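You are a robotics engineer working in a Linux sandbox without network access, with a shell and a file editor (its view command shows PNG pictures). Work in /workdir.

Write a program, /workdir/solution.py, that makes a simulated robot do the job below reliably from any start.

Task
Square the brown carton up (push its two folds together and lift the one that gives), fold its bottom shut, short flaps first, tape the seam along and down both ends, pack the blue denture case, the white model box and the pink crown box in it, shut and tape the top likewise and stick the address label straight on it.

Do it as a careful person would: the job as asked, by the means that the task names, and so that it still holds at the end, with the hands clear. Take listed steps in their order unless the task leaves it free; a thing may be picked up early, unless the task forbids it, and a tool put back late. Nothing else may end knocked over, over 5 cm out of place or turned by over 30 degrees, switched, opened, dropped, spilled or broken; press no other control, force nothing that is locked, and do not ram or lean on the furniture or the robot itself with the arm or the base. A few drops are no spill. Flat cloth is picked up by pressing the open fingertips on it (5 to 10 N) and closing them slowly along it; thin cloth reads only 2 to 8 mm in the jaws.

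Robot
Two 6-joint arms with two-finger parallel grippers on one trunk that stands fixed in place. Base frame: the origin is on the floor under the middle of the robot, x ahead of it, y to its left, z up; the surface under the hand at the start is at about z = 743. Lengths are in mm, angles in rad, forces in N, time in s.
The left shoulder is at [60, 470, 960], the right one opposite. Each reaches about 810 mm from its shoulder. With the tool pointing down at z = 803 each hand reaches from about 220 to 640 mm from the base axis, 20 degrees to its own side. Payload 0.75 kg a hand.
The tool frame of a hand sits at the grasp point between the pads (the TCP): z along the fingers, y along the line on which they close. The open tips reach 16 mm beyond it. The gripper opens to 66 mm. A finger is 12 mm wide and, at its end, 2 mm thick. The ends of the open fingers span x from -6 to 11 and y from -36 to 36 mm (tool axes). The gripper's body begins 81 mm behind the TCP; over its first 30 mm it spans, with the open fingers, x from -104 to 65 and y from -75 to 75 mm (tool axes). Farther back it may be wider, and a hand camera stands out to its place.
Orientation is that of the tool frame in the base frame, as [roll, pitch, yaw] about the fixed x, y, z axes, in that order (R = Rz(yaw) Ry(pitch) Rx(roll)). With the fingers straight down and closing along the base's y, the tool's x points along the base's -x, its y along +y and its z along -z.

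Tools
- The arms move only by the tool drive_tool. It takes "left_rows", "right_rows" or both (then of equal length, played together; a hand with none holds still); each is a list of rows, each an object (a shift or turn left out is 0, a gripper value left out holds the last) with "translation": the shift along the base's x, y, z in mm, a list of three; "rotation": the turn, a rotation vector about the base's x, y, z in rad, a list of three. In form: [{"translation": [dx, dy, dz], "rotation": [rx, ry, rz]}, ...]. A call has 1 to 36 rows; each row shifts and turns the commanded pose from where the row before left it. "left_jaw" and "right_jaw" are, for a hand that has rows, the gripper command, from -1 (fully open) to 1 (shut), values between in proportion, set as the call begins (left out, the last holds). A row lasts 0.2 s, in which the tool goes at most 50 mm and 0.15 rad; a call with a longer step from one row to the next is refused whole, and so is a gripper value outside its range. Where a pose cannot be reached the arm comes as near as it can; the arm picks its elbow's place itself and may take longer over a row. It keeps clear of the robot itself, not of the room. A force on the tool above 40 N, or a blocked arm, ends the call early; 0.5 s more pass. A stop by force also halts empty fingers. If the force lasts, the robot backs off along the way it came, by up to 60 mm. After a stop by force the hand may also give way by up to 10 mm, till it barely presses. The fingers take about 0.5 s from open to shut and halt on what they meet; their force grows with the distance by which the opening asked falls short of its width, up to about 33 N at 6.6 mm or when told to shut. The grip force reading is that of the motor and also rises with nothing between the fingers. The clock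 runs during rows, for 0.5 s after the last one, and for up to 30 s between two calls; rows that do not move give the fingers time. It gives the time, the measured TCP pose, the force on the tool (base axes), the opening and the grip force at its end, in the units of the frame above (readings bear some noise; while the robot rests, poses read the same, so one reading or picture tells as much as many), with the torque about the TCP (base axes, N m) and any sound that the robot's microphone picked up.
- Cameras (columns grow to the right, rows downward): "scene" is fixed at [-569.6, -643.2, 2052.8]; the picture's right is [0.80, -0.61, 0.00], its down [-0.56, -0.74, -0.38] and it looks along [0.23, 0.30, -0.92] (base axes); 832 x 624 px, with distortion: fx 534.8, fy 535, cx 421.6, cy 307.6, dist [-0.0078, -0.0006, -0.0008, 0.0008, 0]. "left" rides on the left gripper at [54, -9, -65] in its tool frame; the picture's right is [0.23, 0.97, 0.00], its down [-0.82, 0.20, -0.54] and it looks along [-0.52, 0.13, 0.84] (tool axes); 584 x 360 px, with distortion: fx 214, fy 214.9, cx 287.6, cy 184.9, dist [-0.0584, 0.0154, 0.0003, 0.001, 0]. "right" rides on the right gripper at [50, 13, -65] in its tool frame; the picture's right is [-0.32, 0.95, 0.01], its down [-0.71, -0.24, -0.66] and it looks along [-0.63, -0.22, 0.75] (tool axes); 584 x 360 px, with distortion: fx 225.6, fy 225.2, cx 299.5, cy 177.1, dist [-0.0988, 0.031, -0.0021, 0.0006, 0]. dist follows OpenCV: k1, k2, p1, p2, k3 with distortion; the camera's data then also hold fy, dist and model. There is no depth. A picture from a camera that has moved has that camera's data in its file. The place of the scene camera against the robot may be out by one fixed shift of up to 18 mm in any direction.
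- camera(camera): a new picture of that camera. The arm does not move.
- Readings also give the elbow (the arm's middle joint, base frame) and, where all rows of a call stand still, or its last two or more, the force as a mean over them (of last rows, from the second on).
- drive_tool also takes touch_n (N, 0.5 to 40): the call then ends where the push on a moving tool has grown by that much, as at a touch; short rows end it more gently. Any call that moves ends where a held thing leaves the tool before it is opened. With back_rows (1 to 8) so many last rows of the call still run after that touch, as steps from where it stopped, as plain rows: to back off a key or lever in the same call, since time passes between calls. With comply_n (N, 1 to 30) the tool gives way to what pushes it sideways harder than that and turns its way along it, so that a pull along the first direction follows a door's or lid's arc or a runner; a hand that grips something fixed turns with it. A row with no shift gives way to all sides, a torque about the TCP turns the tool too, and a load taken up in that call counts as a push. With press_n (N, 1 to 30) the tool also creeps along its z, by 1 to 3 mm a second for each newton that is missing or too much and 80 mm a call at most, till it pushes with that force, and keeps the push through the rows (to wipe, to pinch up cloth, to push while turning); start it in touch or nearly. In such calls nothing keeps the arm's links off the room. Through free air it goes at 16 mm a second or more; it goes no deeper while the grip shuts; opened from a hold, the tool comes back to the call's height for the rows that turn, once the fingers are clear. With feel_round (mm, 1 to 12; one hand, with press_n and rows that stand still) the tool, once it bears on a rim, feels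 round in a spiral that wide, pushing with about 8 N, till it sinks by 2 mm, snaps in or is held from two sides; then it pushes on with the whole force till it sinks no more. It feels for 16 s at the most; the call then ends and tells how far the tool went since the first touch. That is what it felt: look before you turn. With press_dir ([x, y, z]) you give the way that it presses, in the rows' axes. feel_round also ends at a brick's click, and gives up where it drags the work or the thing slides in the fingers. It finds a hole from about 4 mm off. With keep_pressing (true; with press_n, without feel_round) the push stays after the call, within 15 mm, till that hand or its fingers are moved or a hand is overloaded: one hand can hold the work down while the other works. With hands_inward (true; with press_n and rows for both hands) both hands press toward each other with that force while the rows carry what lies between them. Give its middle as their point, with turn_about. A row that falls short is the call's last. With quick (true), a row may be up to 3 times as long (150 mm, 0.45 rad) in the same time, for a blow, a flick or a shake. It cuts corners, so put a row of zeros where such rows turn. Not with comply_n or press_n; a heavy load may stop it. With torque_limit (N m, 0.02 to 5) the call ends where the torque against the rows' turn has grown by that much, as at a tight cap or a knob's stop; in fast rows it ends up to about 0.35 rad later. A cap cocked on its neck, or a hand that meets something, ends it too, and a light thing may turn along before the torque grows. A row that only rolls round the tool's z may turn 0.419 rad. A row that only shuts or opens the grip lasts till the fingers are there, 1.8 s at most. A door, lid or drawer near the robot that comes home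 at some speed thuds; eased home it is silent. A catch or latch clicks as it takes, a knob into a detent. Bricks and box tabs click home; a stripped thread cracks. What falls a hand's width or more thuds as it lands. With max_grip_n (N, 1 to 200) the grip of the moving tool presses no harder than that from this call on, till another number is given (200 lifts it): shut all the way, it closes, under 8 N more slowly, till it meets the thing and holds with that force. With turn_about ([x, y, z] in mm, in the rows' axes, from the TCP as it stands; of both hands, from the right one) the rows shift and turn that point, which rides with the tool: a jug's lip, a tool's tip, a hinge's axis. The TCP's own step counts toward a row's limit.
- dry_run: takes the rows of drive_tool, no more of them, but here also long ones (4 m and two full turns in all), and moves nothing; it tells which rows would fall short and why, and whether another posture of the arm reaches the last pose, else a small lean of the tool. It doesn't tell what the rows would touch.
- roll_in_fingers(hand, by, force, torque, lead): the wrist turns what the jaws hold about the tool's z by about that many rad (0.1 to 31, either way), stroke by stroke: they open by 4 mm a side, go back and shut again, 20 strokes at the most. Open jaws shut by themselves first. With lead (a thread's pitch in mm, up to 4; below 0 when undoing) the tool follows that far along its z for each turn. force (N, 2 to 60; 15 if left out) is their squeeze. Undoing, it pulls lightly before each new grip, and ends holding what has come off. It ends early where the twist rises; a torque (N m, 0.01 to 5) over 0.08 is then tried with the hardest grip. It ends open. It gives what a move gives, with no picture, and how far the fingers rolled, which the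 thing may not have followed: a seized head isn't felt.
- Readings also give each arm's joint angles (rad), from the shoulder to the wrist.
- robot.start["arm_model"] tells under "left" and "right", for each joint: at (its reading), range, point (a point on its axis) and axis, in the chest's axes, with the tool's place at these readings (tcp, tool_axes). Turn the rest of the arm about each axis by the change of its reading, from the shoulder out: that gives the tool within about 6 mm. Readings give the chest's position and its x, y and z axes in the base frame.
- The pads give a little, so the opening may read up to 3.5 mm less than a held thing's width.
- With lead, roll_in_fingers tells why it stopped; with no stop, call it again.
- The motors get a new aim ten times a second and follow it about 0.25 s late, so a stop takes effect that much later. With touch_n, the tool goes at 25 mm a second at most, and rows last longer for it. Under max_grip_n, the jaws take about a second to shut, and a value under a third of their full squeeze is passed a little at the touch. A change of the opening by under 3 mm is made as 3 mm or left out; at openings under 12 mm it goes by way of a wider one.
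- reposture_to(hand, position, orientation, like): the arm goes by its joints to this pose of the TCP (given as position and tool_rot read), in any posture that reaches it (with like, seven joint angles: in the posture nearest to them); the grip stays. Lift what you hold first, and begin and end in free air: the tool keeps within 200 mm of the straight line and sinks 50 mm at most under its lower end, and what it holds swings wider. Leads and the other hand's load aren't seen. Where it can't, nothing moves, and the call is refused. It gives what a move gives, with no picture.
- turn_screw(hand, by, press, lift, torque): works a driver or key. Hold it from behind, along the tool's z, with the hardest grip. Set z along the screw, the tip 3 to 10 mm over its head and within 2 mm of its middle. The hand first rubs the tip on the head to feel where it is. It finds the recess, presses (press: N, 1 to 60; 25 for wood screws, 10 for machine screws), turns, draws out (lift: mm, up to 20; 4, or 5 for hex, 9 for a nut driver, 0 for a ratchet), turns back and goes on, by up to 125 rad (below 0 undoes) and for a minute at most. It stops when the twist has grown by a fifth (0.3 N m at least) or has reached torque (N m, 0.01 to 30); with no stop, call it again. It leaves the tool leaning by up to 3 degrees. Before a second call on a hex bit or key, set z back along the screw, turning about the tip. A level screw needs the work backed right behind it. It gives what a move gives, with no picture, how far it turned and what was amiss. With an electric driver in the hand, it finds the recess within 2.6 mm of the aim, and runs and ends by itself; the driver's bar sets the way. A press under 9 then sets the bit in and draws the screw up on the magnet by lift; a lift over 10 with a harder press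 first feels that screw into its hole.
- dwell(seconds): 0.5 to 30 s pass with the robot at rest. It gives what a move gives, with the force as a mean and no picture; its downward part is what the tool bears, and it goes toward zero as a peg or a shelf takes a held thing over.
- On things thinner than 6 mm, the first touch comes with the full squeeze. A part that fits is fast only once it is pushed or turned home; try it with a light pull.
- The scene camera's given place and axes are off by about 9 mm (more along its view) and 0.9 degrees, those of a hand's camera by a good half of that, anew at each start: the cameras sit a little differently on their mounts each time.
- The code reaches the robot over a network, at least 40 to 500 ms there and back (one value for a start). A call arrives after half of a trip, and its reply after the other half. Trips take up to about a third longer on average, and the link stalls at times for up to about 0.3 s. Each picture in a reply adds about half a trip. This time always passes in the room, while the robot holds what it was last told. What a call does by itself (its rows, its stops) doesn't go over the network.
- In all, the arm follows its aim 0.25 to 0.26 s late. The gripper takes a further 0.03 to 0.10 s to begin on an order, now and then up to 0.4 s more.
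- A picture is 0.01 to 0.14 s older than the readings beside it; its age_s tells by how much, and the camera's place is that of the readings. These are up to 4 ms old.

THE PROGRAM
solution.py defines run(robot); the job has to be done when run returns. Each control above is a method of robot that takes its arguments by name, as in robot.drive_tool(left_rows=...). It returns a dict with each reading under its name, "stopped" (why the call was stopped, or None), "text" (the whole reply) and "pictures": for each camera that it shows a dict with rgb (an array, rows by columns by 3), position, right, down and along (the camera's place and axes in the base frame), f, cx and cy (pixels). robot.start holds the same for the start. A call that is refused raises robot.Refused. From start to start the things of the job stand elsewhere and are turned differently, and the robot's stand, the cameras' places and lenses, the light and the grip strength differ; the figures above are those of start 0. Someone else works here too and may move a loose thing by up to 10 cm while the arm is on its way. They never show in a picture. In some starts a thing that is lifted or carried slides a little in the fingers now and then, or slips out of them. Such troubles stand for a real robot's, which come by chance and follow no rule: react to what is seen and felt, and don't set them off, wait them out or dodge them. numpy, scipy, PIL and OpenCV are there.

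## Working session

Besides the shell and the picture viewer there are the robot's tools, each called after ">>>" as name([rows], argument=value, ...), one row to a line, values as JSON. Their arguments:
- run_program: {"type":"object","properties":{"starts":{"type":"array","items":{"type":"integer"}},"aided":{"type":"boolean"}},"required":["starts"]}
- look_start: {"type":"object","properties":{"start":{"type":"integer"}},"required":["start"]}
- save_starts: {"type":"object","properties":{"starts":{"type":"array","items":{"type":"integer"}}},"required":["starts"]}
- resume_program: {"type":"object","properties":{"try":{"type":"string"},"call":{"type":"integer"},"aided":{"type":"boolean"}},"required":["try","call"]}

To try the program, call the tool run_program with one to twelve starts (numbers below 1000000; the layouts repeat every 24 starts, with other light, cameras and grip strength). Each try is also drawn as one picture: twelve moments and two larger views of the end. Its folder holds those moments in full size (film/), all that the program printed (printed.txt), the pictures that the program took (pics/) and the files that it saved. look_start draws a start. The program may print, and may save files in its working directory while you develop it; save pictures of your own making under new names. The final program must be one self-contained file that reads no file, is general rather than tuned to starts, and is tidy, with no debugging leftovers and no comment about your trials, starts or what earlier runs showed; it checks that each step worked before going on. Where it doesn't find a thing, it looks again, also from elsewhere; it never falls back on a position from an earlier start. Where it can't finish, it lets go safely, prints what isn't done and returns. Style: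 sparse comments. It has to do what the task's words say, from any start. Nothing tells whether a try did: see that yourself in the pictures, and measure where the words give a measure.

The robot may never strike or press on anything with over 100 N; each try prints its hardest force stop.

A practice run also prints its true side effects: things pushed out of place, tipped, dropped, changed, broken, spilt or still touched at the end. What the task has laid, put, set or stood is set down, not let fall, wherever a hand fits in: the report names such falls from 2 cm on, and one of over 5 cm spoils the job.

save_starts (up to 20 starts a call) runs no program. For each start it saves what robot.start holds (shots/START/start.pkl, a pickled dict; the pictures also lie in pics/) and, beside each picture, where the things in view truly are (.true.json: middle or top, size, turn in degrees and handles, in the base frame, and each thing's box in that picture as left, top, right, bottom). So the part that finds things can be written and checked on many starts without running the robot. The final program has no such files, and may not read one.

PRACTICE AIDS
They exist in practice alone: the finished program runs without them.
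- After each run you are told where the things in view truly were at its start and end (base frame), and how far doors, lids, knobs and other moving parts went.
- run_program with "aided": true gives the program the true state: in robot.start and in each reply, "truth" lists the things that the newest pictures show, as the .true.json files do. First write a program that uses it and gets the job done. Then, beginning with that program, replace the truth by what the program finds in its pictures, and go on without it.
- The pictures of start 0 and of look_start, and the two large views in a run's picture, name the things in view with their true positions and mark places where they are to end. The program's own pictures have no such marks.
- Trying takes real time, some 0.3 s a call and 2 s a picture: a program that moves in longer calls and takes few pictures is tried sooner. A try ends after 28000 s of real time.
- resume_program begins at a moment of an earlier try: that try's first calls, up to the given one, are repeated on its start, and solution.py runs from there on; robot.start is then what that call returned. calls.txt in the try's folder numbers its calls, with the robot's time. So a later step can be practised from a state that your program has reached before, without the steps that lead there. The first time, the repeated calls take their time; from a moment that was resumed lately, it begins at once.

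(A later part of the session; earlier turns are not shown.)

View /workdir/v/m0.png

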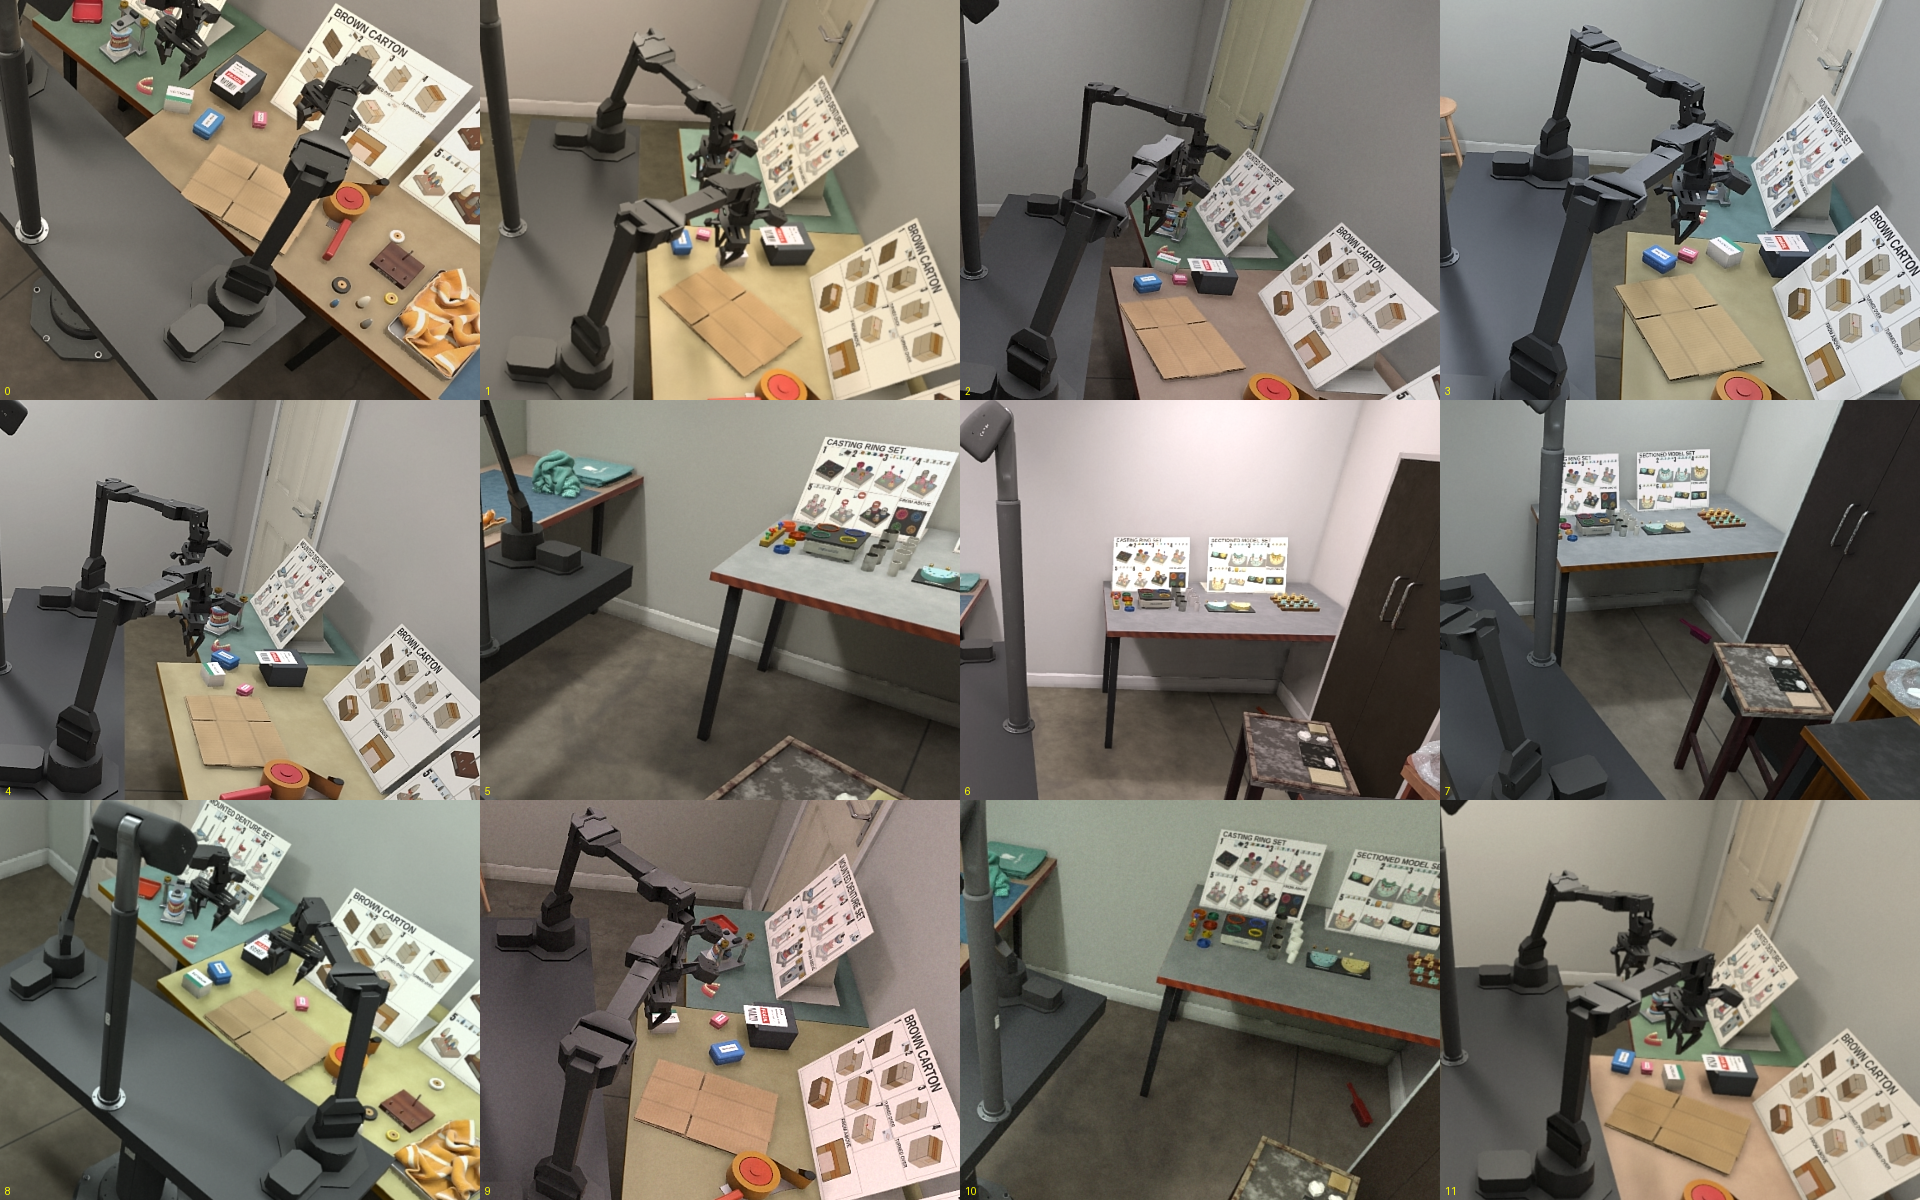

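View /workdir/v/m1.png

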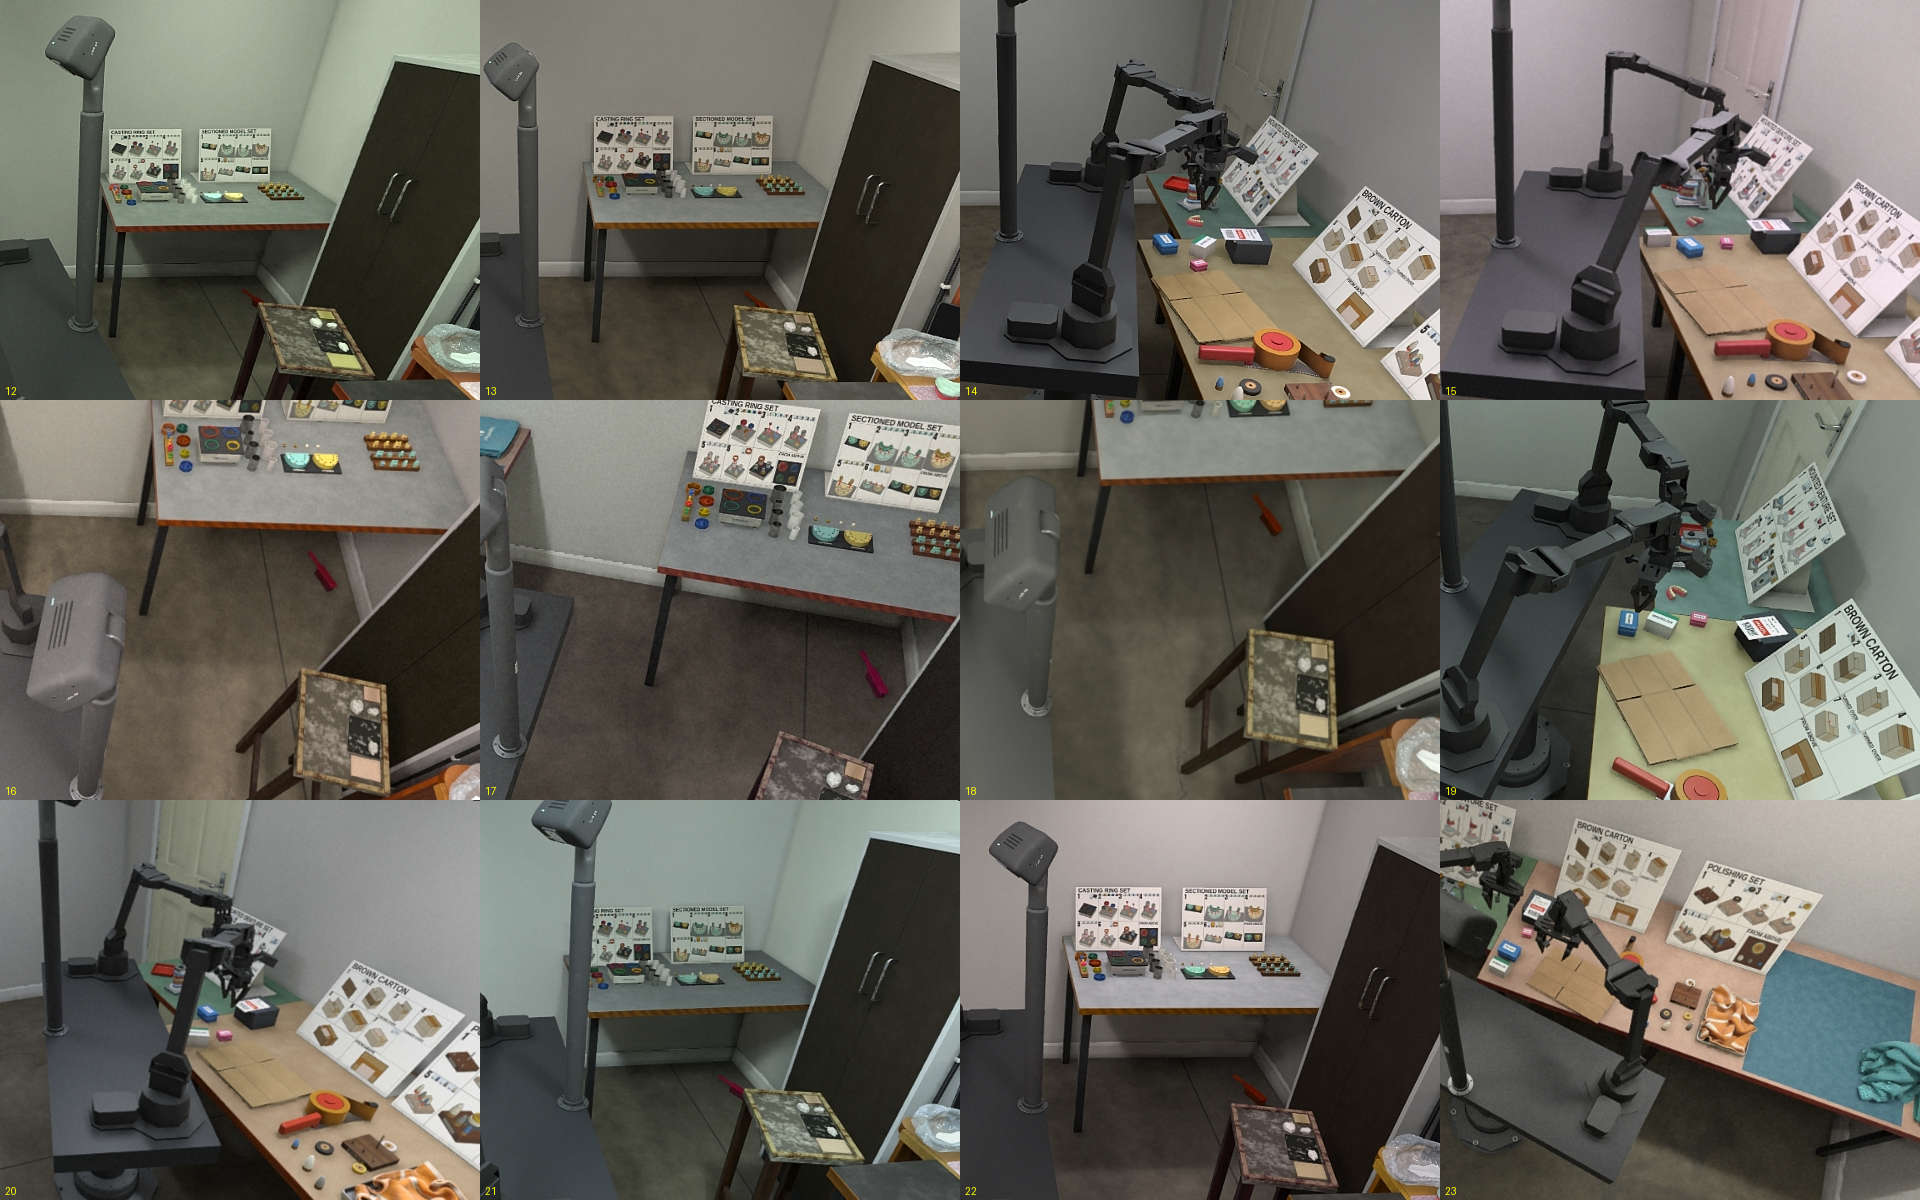

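```bash
mkdir -p /workdir/src /workdir/exp; cd /workdir; cat > src/base0.py <<'E'
import time, pickle
import numpy as np
import cv2
from scipy.spatial.transform import Rotation as Rot
np.set_printoptions(precision=2, suppress=True, linewidth=160)
A = lambda *v: np.array(v, float)
def unit(v):
    v = np.asarray(v, float); return v / np.linalg.norm(v)
def frame(z, y):
    z = unit(z); y = unit(np.asarray(y, float) - z * np.dot(y, z))
    return np.column_stack([np.cross(y, z), y, z])
def rv(v): return Rot.from_rotvec(v).as_matrix()
class Bot:
    def __init__(s, robot):
        s.r = robot; s.last = robot.start
        s.cmd = {h: s.pose(h) for h in ('left', 'right')}
    def pose(s, h):
        return np.array(s.last[h + '_position'], float), Rot.from_euler('xyz', s.last[h + '_tool_rot']).as_matrix()
    def move(s, step=40, astep=0.13, hold=0, **kw):
        tg = {h: kw.pop(h) for h in ('left', 'right') if h in kw}
        d = {}; n = 1
        for h, (p, R) in tg.items():
            p0, R0 = s.cmd[h]
            if R is None: R = R0
            d[h] = (np.asarray(p, float) - p0, Rot.from_matrix(R @ R0.T).as_rotvec())
            n = max(n, int(np.ceil(np.linalg.norm(d[h][0]) / step)), int(np.ceil(np.linalg.norm(d[h][1]) / astep)))
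            s.cmd[h] = (np.asarray(p, float), R)
        for h in d:
            kw[h + '_rows'] = [dict(translation=(d[h][0] / n).tolist(), rotation=(d[h][1] / n).tolist())] * n + [{}] * hold
        s.last = s.r.drive_tool(**kw)
        for h in d:
            p, R = s.pose(h)
            print(h, 'err', p - s.cmd[h][0], np.degrees(Rot.from_matrix(R @ s.cmd[h][1].T).as_rotvec()), 'F', s.last[h + '_wrist_force'], s.last['stopped'])
        return s.last
E
cat > exp/e1.py <<'E'
def run(robot):
    b = Bot(robot)
    print([k for k in dir(robot) if not k.startswith('_')])
    print(robot.start.keys())
    t=time.time()
    o=b.move(right=(A(480,-280,1000), frame([0.5,0.1,-0.8],[-0.3,1,0])), left=(A(480,90,930),frame([0.1,0,-1],[0,1,0])))
    print(o['text'], o.keys(), time.time()-t)
    t=time.time()
    o=robot.camera(camera='right'); print(o['text'], o.keys(), time.time()-t)
    print(o.get('truth'))
    robot.camera(camera='left')
    b.move(right=(A(600,-240,960), frame([0.5,0.1,-0.8],[-0.3,1,0])), left=(A(540,70,870),frame([0.1,-0.2,-1],[0,1,0])))
    robot.camera(camera='right');robot.camera(camera='left')
    b.move(right=(A(500,-450,900), frame([0,0,-1],[-0.3,1,0])), left=(A(480,60,840),frame([0.7,-0.2,-1],[0,1,0])))
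    robot.camera(camera='right');robot.camera(camera='left')
    b.move(right=(A(560,-430,850), frame([0,0,-1],[-0.3,1,0])), left=(A(560,190,860),frame([0,-0.5,-1],[1,0,0])))
    robot.camera(camera='right');robot.camera(camera='left')
    b.move(right=(A(560,-550,850), frame([0,0.2,-1],[-1,-0.3,0])), left=(A(350,300,1000),frame([0,0,-1],[0,1,0])))
    robot.camera(camera='right')
    b.move(right=(A(480,-560,850), frame([0,0.2,-1],[-1,-0.3,0])))
    robot.camera(camera='right')
    b.move(right=(A(500,-450,900), frame([0,0,-1],[0,1,0])))
    b.move(right=(A(530,-330,850), frame([0,-0.2,-1],[1,0.3,0])))
    robot.camera(camera='right')
    b.move(right=(A(300,-650,1000), frame([0,0,-1],[0,1,0])))
    o=robot.camera(camera='scene')
    print(robot.dry_run(right_rows=[dict(translation=[900,0,0])]))
E
cat src/base0.py exp/e1.py > solution.py
```

```text
(no output)
```

>>> run_program(starts=[0], aided=true)

```text
start 0: the program ran to its end; ended at 27 s after 22 calls; force stops 0; side effects: none; picture: runs/003_start0/film.png
truly, at the start (base frame, mm): brown carton middle [358.0, -178.0, 745.0], turned -73.0 degrees; blue denture case middle [456.0, 15.0, 762.0], turned -166.0 degrees; brown carton inside top [320.0, -190.0, 817.0], turned -73.0 degrees; white model box middle [444.0, 138.0, 767.0], turned 128.0 degrees; pink crown box middle [596.0, -65.0, 756.0], turned -136.0 degrees; address label middle [598.0, 67.0, 819.0], turned -82.0 degrees; brown carton back wall middle [400.0, -312.0, 754.0], turned to 178.0 degrees (shut 90.0, open 0.0); brown carton back top flap middle [477.0, -288.0, 754.0], turned to 0.0 degrees (shut 90.0, open 0.0); brown carton back bottom flap middle [322.0, -336.0, 754.0], turned to 0.0 degrees (shut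 90.0, open 0.0); new pink lower denture middle [413.0, 259.0, 753.0], turned -132.0 degrees; brown carton front top flap middle [436.0, -154.0, 745.0], turned to 0.0 degrees (shut 90.0, open 0.0); brown carton left top flap middle [423.0, -126.0, 751.0], turned to 0.0 degrees (shut 90.0, open 0.0); brown carton left wall middle [349.0, -149.0, 751.0], turned to 2.0 degrees (shut 90.0, open 0.0); red tape gun middle [528.0, -452.0, 772.0], turned 18.0 degrees; brown carton front bottom flap middle [281.0, -202.0, 745.0], turned to 0.0 degrees (shut 90.0, open 0.0); brown carton left bottom flap middle [275.0, -172.0, 751.0], turned to 0.0 degrees (shut 90.0, open 0.0)
truly, at the end (base frame, mm): blue denture case middle [456.0, 15.0, 762.0], turned -166.0 degrees; brown carton inside top [320.0, -190.0, 817.0], turned -73.0 degrees; white model box middle [444.0, 138.0, 767.0], turned 128.0 degrees; pink crown box middle [596.0, -65.0, 756.0], turned -136.0 degrees; address label middle [598.0, 67.0, 819.0], turned -82.0 degrees; brass thumb nut middle [497.0, 379.0, 859.0], turned -91.0 degrees; blue upper cast middle [443.0, 429.0, 836.0], turned -91.0 degrees; blue felt cone middle [315.0, -619.0, 760.0], turned 55.0 degrees; articulator top plate middle [465.0, 429.0, 854.0], turned -91.0 degrees; white felt cone middle [372.0, -662.0, 767.0], turned 87.0 degrees; grey felt cone middle [334.0, -707.0, 763.0], turned 102.0 degrees; pink upper denture middle [438.0, 429.0, 811.0], turned -91.0 degrees; black brush wheel middle [372.0, -594.0, 749.0], turned 143.0 degrees; new pink lower denture middle [413.0, 259.0, 753.0], turned -132.0 degrees; cracked brown lower denture middle [438.0, 429.0, 792.0], turned -91.0 degrees; brass thumb nut middle [498.0, 478.0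, 859.0], turned -91.0 degrees
truly, parts that move: brown carton back wall turns from 90 (shut) to 0 (open) degrees: 178 at the start, 178 to 178 on the way, 178 at the end; brown carton back top flap turns from 90 (shut) to 0 (open) degrees: 0 at the start, 0 to 0 on the way, 0 at the end; brown carton back bottom flap turns from 90 (shut) to 0 (open) degrees: 0 at the start, 0 to 0 on the way, 0 at the end; brown carton front top flap turns from 90 (shut) to 0 (open) degrees: 0 at the start, 0 to 0 on the way, 0 at the end; brown carton left top flap turns from 90 (shut) to 0 (open) degrees: 0 at the start, 0 to 0 on the way, 0 at the end; brown carton left wall turns from 90 (shut) to 0 (open) degrees: 2 at the start, 2 to 2 on the way, 2 at the end; brown carton front bottom flap turns from 90 (shut) to 0 (open) degrees: 0 at the start, 0 to 0 on the way, 0 at the end; brown carton left bottom flap turns from 90 (shut) to 0 (open) degrees: 0 at the start, 0 to 0 on the way, 0 at the end
 from here)', 'right hand would fall short': 'row 1 (row 1: the arm is stretched; short by 614.0 mm and 0.0 rad; no clear posture reaches the last pose from here)', 'truth': [{'name': 'blue denture case', 'centre': [456.0, 15.0, 762.0], 'size': [90.0, 62.0, 37.0], 'yaw': -166.0, 'tilt': 0, 'foot_top_z': [743.0, 780.0]}, {'name': 'brown carton inside', 'top': [320.0, -190.0, 817.0], 'size': [188.0, 128.0], 'yaw': -73.0}, {'name': 'white model box', 'centre': [444.0, 138.0, 767.0], 'size': [80.0, 56.0, 47.0], 'yaw': 128.0, 'tilt': 0, 'foot_top_z': [743.0, 791.0]}, {'name': 'pink crown box', 'centre': [596.0, -65.0, 756.0], 'size': [46.0, 38.0, 26.0], 'yaw': -136.0, 'tilt': 0, 'foot_top_z': [743.0, 769.0]}, {'name': 'address label', 'centre': [598.0, 67.0, 819.0], 'size': [76.0, 114.0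, 0.0], 'yaw': -82.0, 'tilt': 0, 'foot_top_z': [818.0, 819.0]}, {'name': 'brass thumb nut', 'centre': [497.0, 379.0, 859.0], 'size': [26.0, 26.0, 14.0], 'yaw': -91.0, 'tilt': 0, 'foot_top_z': [852.0, 866.0]}, {'name': 'blue upper cast', 'centre': [443.0, 429.0, 836.0], 'size': [67.0, 58.0, 44.0], 'yaw': -91.0, 'tilt': 0, 'foot_top_z': [814.0, 858.0]}, {'name': 'blue felt cone', 'centre': [315.0, -619.0, 760.0], 'size': [16.0, 16.0, 32.0], 'yaw': 55.0, 'tilt': 0, 'foot_top_z': [743.0, 776.0]}, {'name': 'articulator top plate', 'centre': [465.0, 429.0, 854.0], 'size': [126.0, 90.0, 21.0], 'yaw': -91.0, 'tilt': 0, 'foot_top_z': [844.0, 865.0]}, {'name': 'white felt cone', 'centre': [372.0, -662.0, 767.0], 'size': [24.0, 24.0, 47.0], 'yaw': 87.0, 'tilt': 0, 'foot_top_z': [743.0, 791.0]}, {'name': 'grey felt cone', 'centre': [334.0, -707.0, 763.0], 'size': [20.0, 20.0, 40.0], 'yaw': 102.0, 'tilt': 0, 'foot_top_z': [743.0, 783.0]}, {'name': 'pink upper denture', 'centre': [438.0, 429.0, 811.0], 'size': [63.0, 52.0, 21.0], 'yaw': -91.0, 'tilt': 0, 'foot_top_z': [800.0, 821.0]}, {'name': 'black brush wheel', 'centre': [372.0, -594.0, 749.0], 'size': [47.0, 47.0, 11.0], 'yaw': 143.0, 'tilt': 0, 'foot_top_z': [743.0, 755.0]}, {'name': 'new pink lower denture', 'centre': [413.0, 259.0, 753.0], 'size': [63.0, 52.0, 19.0], 'yaw': -132.0, 'tilt': 0, 'foot_top_z': [743.0, 763.0]}, {'name': 'cracked brown lower denture', 'centre': [438.0, 429.0, 792.0], 'size': [63.0, 52.0, 19.0], 'yaw': -91.0, 'tilt': 0, 'foot_top_z': [783.0, 802.0]}, {'name': 'brass thumb nut', 'centre': [498.0, 478.0, 859.0], 'size': [26.0, 26.0, 14.0], 'yaw': -91.0, 'tilt': 0, 'foot_top_z': [852.0, 866.0]}], 'pictures': {}}
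```

```bash
cd /workdir/runs/003_start0; ls . pics film; cut -c1-900 printed.txt; cut -c1-200 calls.txt | head -8
```

```text
.:
calls.txt
film
film.png
pics
printed.txt
solution.py

film:
00_0s.png
01_7s.png
02_7s.png
03_14s.png
04_14s.png
05_20s.png
06_20s.png
07_26s.png
08_26s.png
09_26s.png
10_26s.png
11_27s.png

pics:
000_left.json
000_left.png
000_right.json
000_right.png
000_scene.json
000_scene.png
002_right.json
002_right.png
003_left.json
003_left.png
005_right.json
005_right.png
006_left.json
006_left.png
009_right.json
009_right.png
010_left.json
010_left.png
012_right.json
012_right.png
013_left.json
013_left.png
016_right.json
016_right.png
018_right.json
018_right.png
022_right.json
022_right.png
025_scene.json
025_scene.png
['Refused', 'start']
dict_keys(['stopped', 'text', 'time_s', 'left_position', 'left_tool_rot', 'left_wrist_force', 'left_moment', 'left_grip_width', 'left_grip_force', 'left_joint angles', 'left_elbow', 'right_position', 'right_tool_rot', 'right_wrist_force', 'right_moment', 'right_grip_width', 'right_grip_force', 'right_joint angles', 'right_elbow', 'chest position', 'chest axes', 'truth', 'pictures', 'arm_model'])
left err [-3.5  1.3 -0.6] [-0.43  0.5  -0.08] F [-10.5, 9.6, -2.1] None
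right err [ 1.5 -1.9 -3.9] [ 0.15  0.85 -0.44] F [7.3, 3.6, 0.3] None
time_s: 1.7
left_position: [476.5, 91.3, 929.4]
left_tool_rot: [-3.134, 0.091, 3.141]
left_wrist_force: [-10.5, 9.6, -2.1]
left_moment: [-0.1, 0.02, 0.06]
left_grip_width: 66.0
left_grip_force: 0.1
left_joint angles: [0.757, 0.756, 0.0, 0.845, -0.058, 1.47, 0.761]
left_elbow: [241.1, 299.2, 1137.0]
right_position: [481.5, -281.9, 996.1]
right_tool_rot: [-3.099, 0.552, -2.862]
right_wrist_force: [7.3, 3.6, 0.3]
right_moment: [0.08, 0.05, -0.07]
right_grip_width: 66.0
right_grip_force: 0.0
right_joint angles: [0.483, 0.049, 0.0, 1.829, -0.22, 0.742, 0.339]
right_elbow: [125.0, -436.0, 1257.0]
left joints allow a turn about the tool's z of: [3.665, -2.269]
right joints allow a turn about the tool's z of: [2.618, -3.316]
chest position: [0.2, -0.1, 960.0]
chest axes: [[1.0, 0.0, 0.0], [0.0, 1.0, 0.0], [0.0, 0.0, 1.0]] dict_keys(['stopped', 'text', 'time_s', 'left_position', 'left_tool_rot', 'left_wrist_force', 'left_moment', 'left_grip_width', 'left_grip_force', 'left_joint angles', 'left_elbow', 'right_position', 'right_tool_rot', 'right_wrist_force', 'right_moment', 'right_grip_width', 'right_grip_force', 'right_joint angles', 'right_elbow', "left joints allow a turn about the tool's z of", "right joints allow a turn about the tool's z of", 'chest position', 'chest axes', 'truth', 'pictures']) 1.3072633743286133
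taken dict_keys(['stopped', 'text', 'taken', 'truth', 'pictures']) 0.6339523792266846
[{'name': 'brown carton', 'centre': [358.0, -178.0, 745.0], 'size': [200.0, 91.0, 4.0], 'yaw': -73.0, 'tilt': 0, 'foot_top_z': [743.0, 747.0]}, {'name': 'blue denture case', 'centre': [456.0, 15.0, 762.0], 'size': [90.0, 62.0, 37.0], 'yaw': -166.0, 'tilt': 0, 'foot_top_z': [743.0, 780.0]}, {'name': 'brown carton inside', 'top': [320.0, -190.0, 817.0], 'size': [188.0, 128.0], 'yaw': -73.0}, {'name': 'white model box', 'centre': [444.0, 138.0, 767.0], 'size': [80.0, 56.0, 47.0], 'yaw': 128.0, 'tilt': 0, 'foot_top_z': [743.0, 791.0]}, {'name': 'pink crown box', 'centre': [596.0, -65.0, 756.0], 'size': [46.0, 38.0, 26.0], 'yaw': -136.0, 'tilt': 0, 'foot_top_z': [743.0, 769.0]}, {'name': 'address label', 'centre': [598.0, 67.0, 819.0], 'size': [76.0, 114.0, 0.0], 'yaw': -82.0, 'tilt': 0, 'foot_top_z': [818.0, 819.0]}, {'name': 'label feeder', 'centre': [624.0, 71.0, 781.0], 'size': [120.0, 11
left err [-4.2  2.5 -3.1] [0.16 0.5  0.22] F [-13.0, 9.3, -0.7] None
right err [-4.7 -1.5 -5.6] [0.01 0.45 0.38] F [-9.5, -3.9, -1.8] None
left err [ -0.7   4.1 -11.8] [ 0.65  0.67 -0.16] F [7.5, -7.9, -3.5] None
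right err [-0.8  0.8 -2.3] [ 1.08  0.32 -0.22] F [5.7, 0.8, -0.6] None
left err [-4.3 -0.5 -0.6] [-0.33  2.48 -0.15] F [-11.0, 3.0, 0.1] None
right err [-5.8 -1.8 -1.8] [1.06 0.56 0.12] F [-9.7, -0.7, 0.5] None
left err [ 2.2 -0.7  3.4] [-0.78  0.   -0.09] F [6.0, -2.3, 0.6] None
right err [-5.9  2.5 -1.3] [ 0.94  2.43 -0.07] F [-10.4, 2.9, 0.1] None
right err [-2.2  2.6 -5.2] [1.2  2.74 0.04] F [9.2, -3.5, -3.1] None
right err [-6.9 -0.8 -4.7] [0.78 0.69 0.2 ] F [-4.7, -0.9, -2.4] None
right err [-5.2 -1.3 -1.6] [-1.21  0.29  0.37] F [-9.0, -4.0, 0.4] None
right err [-3.4  3.4 -4.8] [ 1.81  0.51 -0.5 ] F [-0.9, -0.2, -3.4] None
{'stopped': None, 'text': 'right hand would fall short: row 1 (row 1: the arm is stretched; short by 614.0 mm and 0.0 rad; no clear posture reaches the last pose from here)', 'right hand would fall short': 'row 1 (row 1: the arm is stretched; short by 614.0 mm and 0.0 rad; no clear posture reaches the last pose from here)', 'truth': [{'name': 'blue denture case', 'centre': [456.0, 15.0, 762.0], 'size': [90.0, 62.0, 37.0], 'yaw': -166.0, 'tilt': 0, 'foot_top_z': [743.0, 780.0]}, {'name': 'brown carton inside', 'top': [320.0, -190.0, 817.0], 'size': [188.0, 128.0], 'yaw': -73.0}, {'name': 'white model box', 'centre': [444.0, 138.0, 767.0], 'size': [80.0, 56.0, 47.0], 'yaw': 128.0, 'tilt': 0, 'foot_top_z': [743.0, 791.0]}, {'name': 'pink crown box', 'centre': [596.0, -65.0, 756.0], 'size': [46.0, 38.0, 26.0], 'yaw': -136.0, 'tilt': 0, 'foot_top_z': [743.0, 769.0]}, {'name': 'address label',
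1 1.7 s drive_tool
2 1.9 s camera
3 2.2 s camera
4 3.8 s drive_tool
5 4.0 s camera
6 4.3 s camera
7 6.6 s drive_tool
8 6.8 s camera
```

View /workdir/runs/003_start0/film.png

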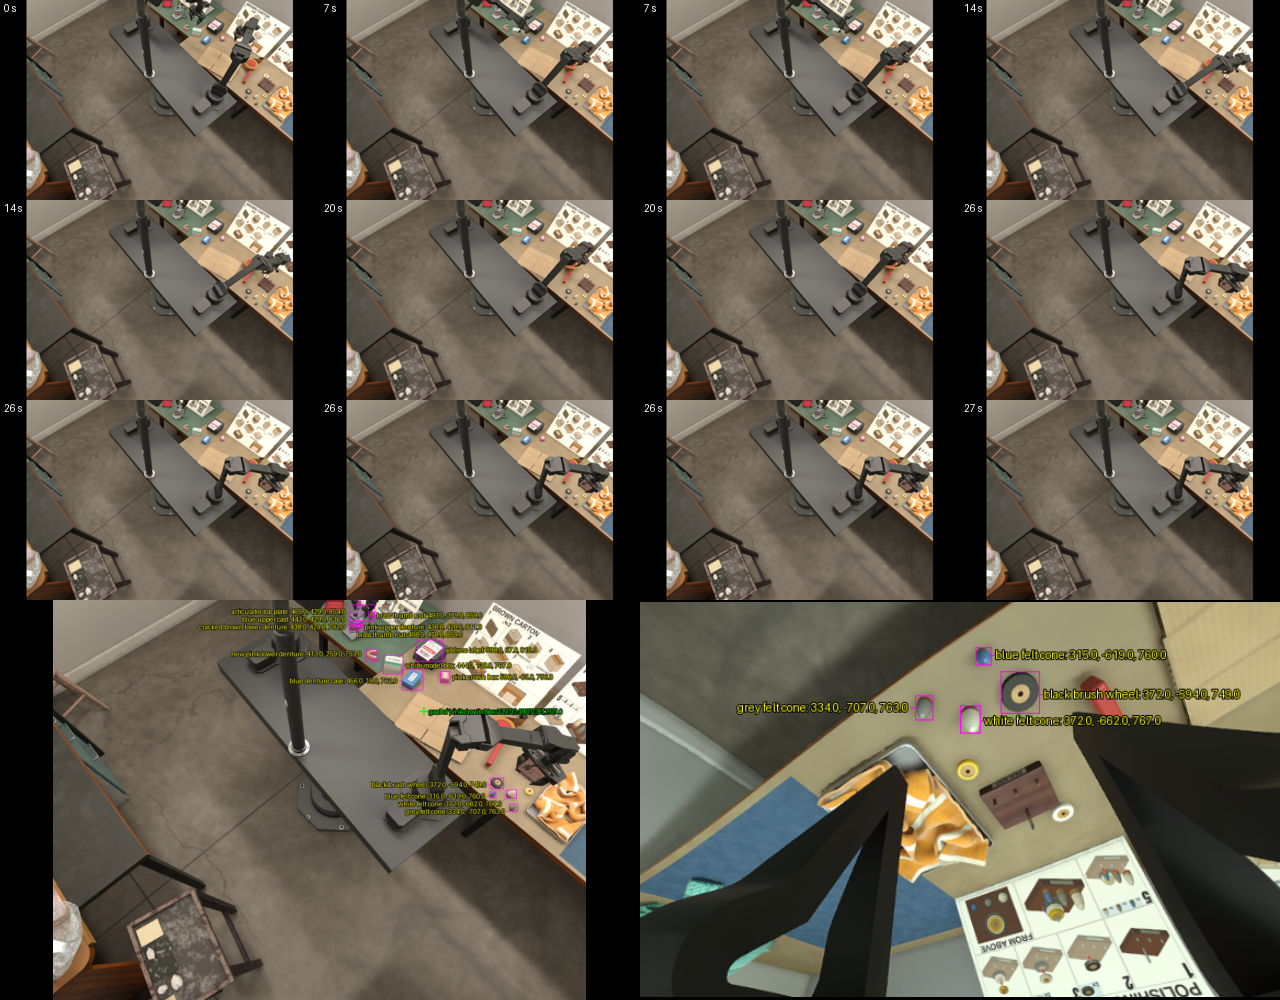

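```bash
cd /workdir; cat > mont.py <<'E'
#!/usr/bin/env python3
"""mont.py out cols scale files... (file[:x0,y0,x1,y1]); hand pictures are turned upright"""
import sys, os
from PIL import Image, ImageDraw
out, cols, sc = sys.argv[1], int(sys.argv[2]), float(sys.argv[3])
ims = []
for f in sys.argv[4:]:
    crop = None
    if ':' in f:
        f, c = f.split(':'); crop = tuple(map(int, c.split(',')))
    im = Image.open(f).convert('RGB')
    if crop: im = im.crop(crop)
    if '_left' in f or '_right' in f: im = im.rotate(180)
    im = im.resize((int(im.width * sc), int(im.height * sc)), Image.LANCZOS)
    ImageDraw.Draw(im).text((3, 3), os.path.basename(f)[:-4], fill='yellow')
    ims.append(im)
w = max(i.width for i in ims); h = max(i.height for i in ims)
M = Image.new('RGB', (w * min(cols, len(ims)), h * ((len(ims) + cols - 1) // cols)))
for k, im in enumerate(ims): M.paste(im, ((k % cols) * w, (k // cols) * h))
M.save(out)
E
chmod +x mont.py; P=runs/003_start0/pics; ./mont.py v/a.png 2 1.6 $P/002_right.png $P/005_right.png $P/009_right.png $P/012_right.png $P/016_right.png $P/018_right.png;  ./mont.py v/b.png 2 1.6 $P/022_right.png $P/003_left.png $P/006_left.png $P/010_left.png $P/013_left.png
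```

```text
(no output)
```

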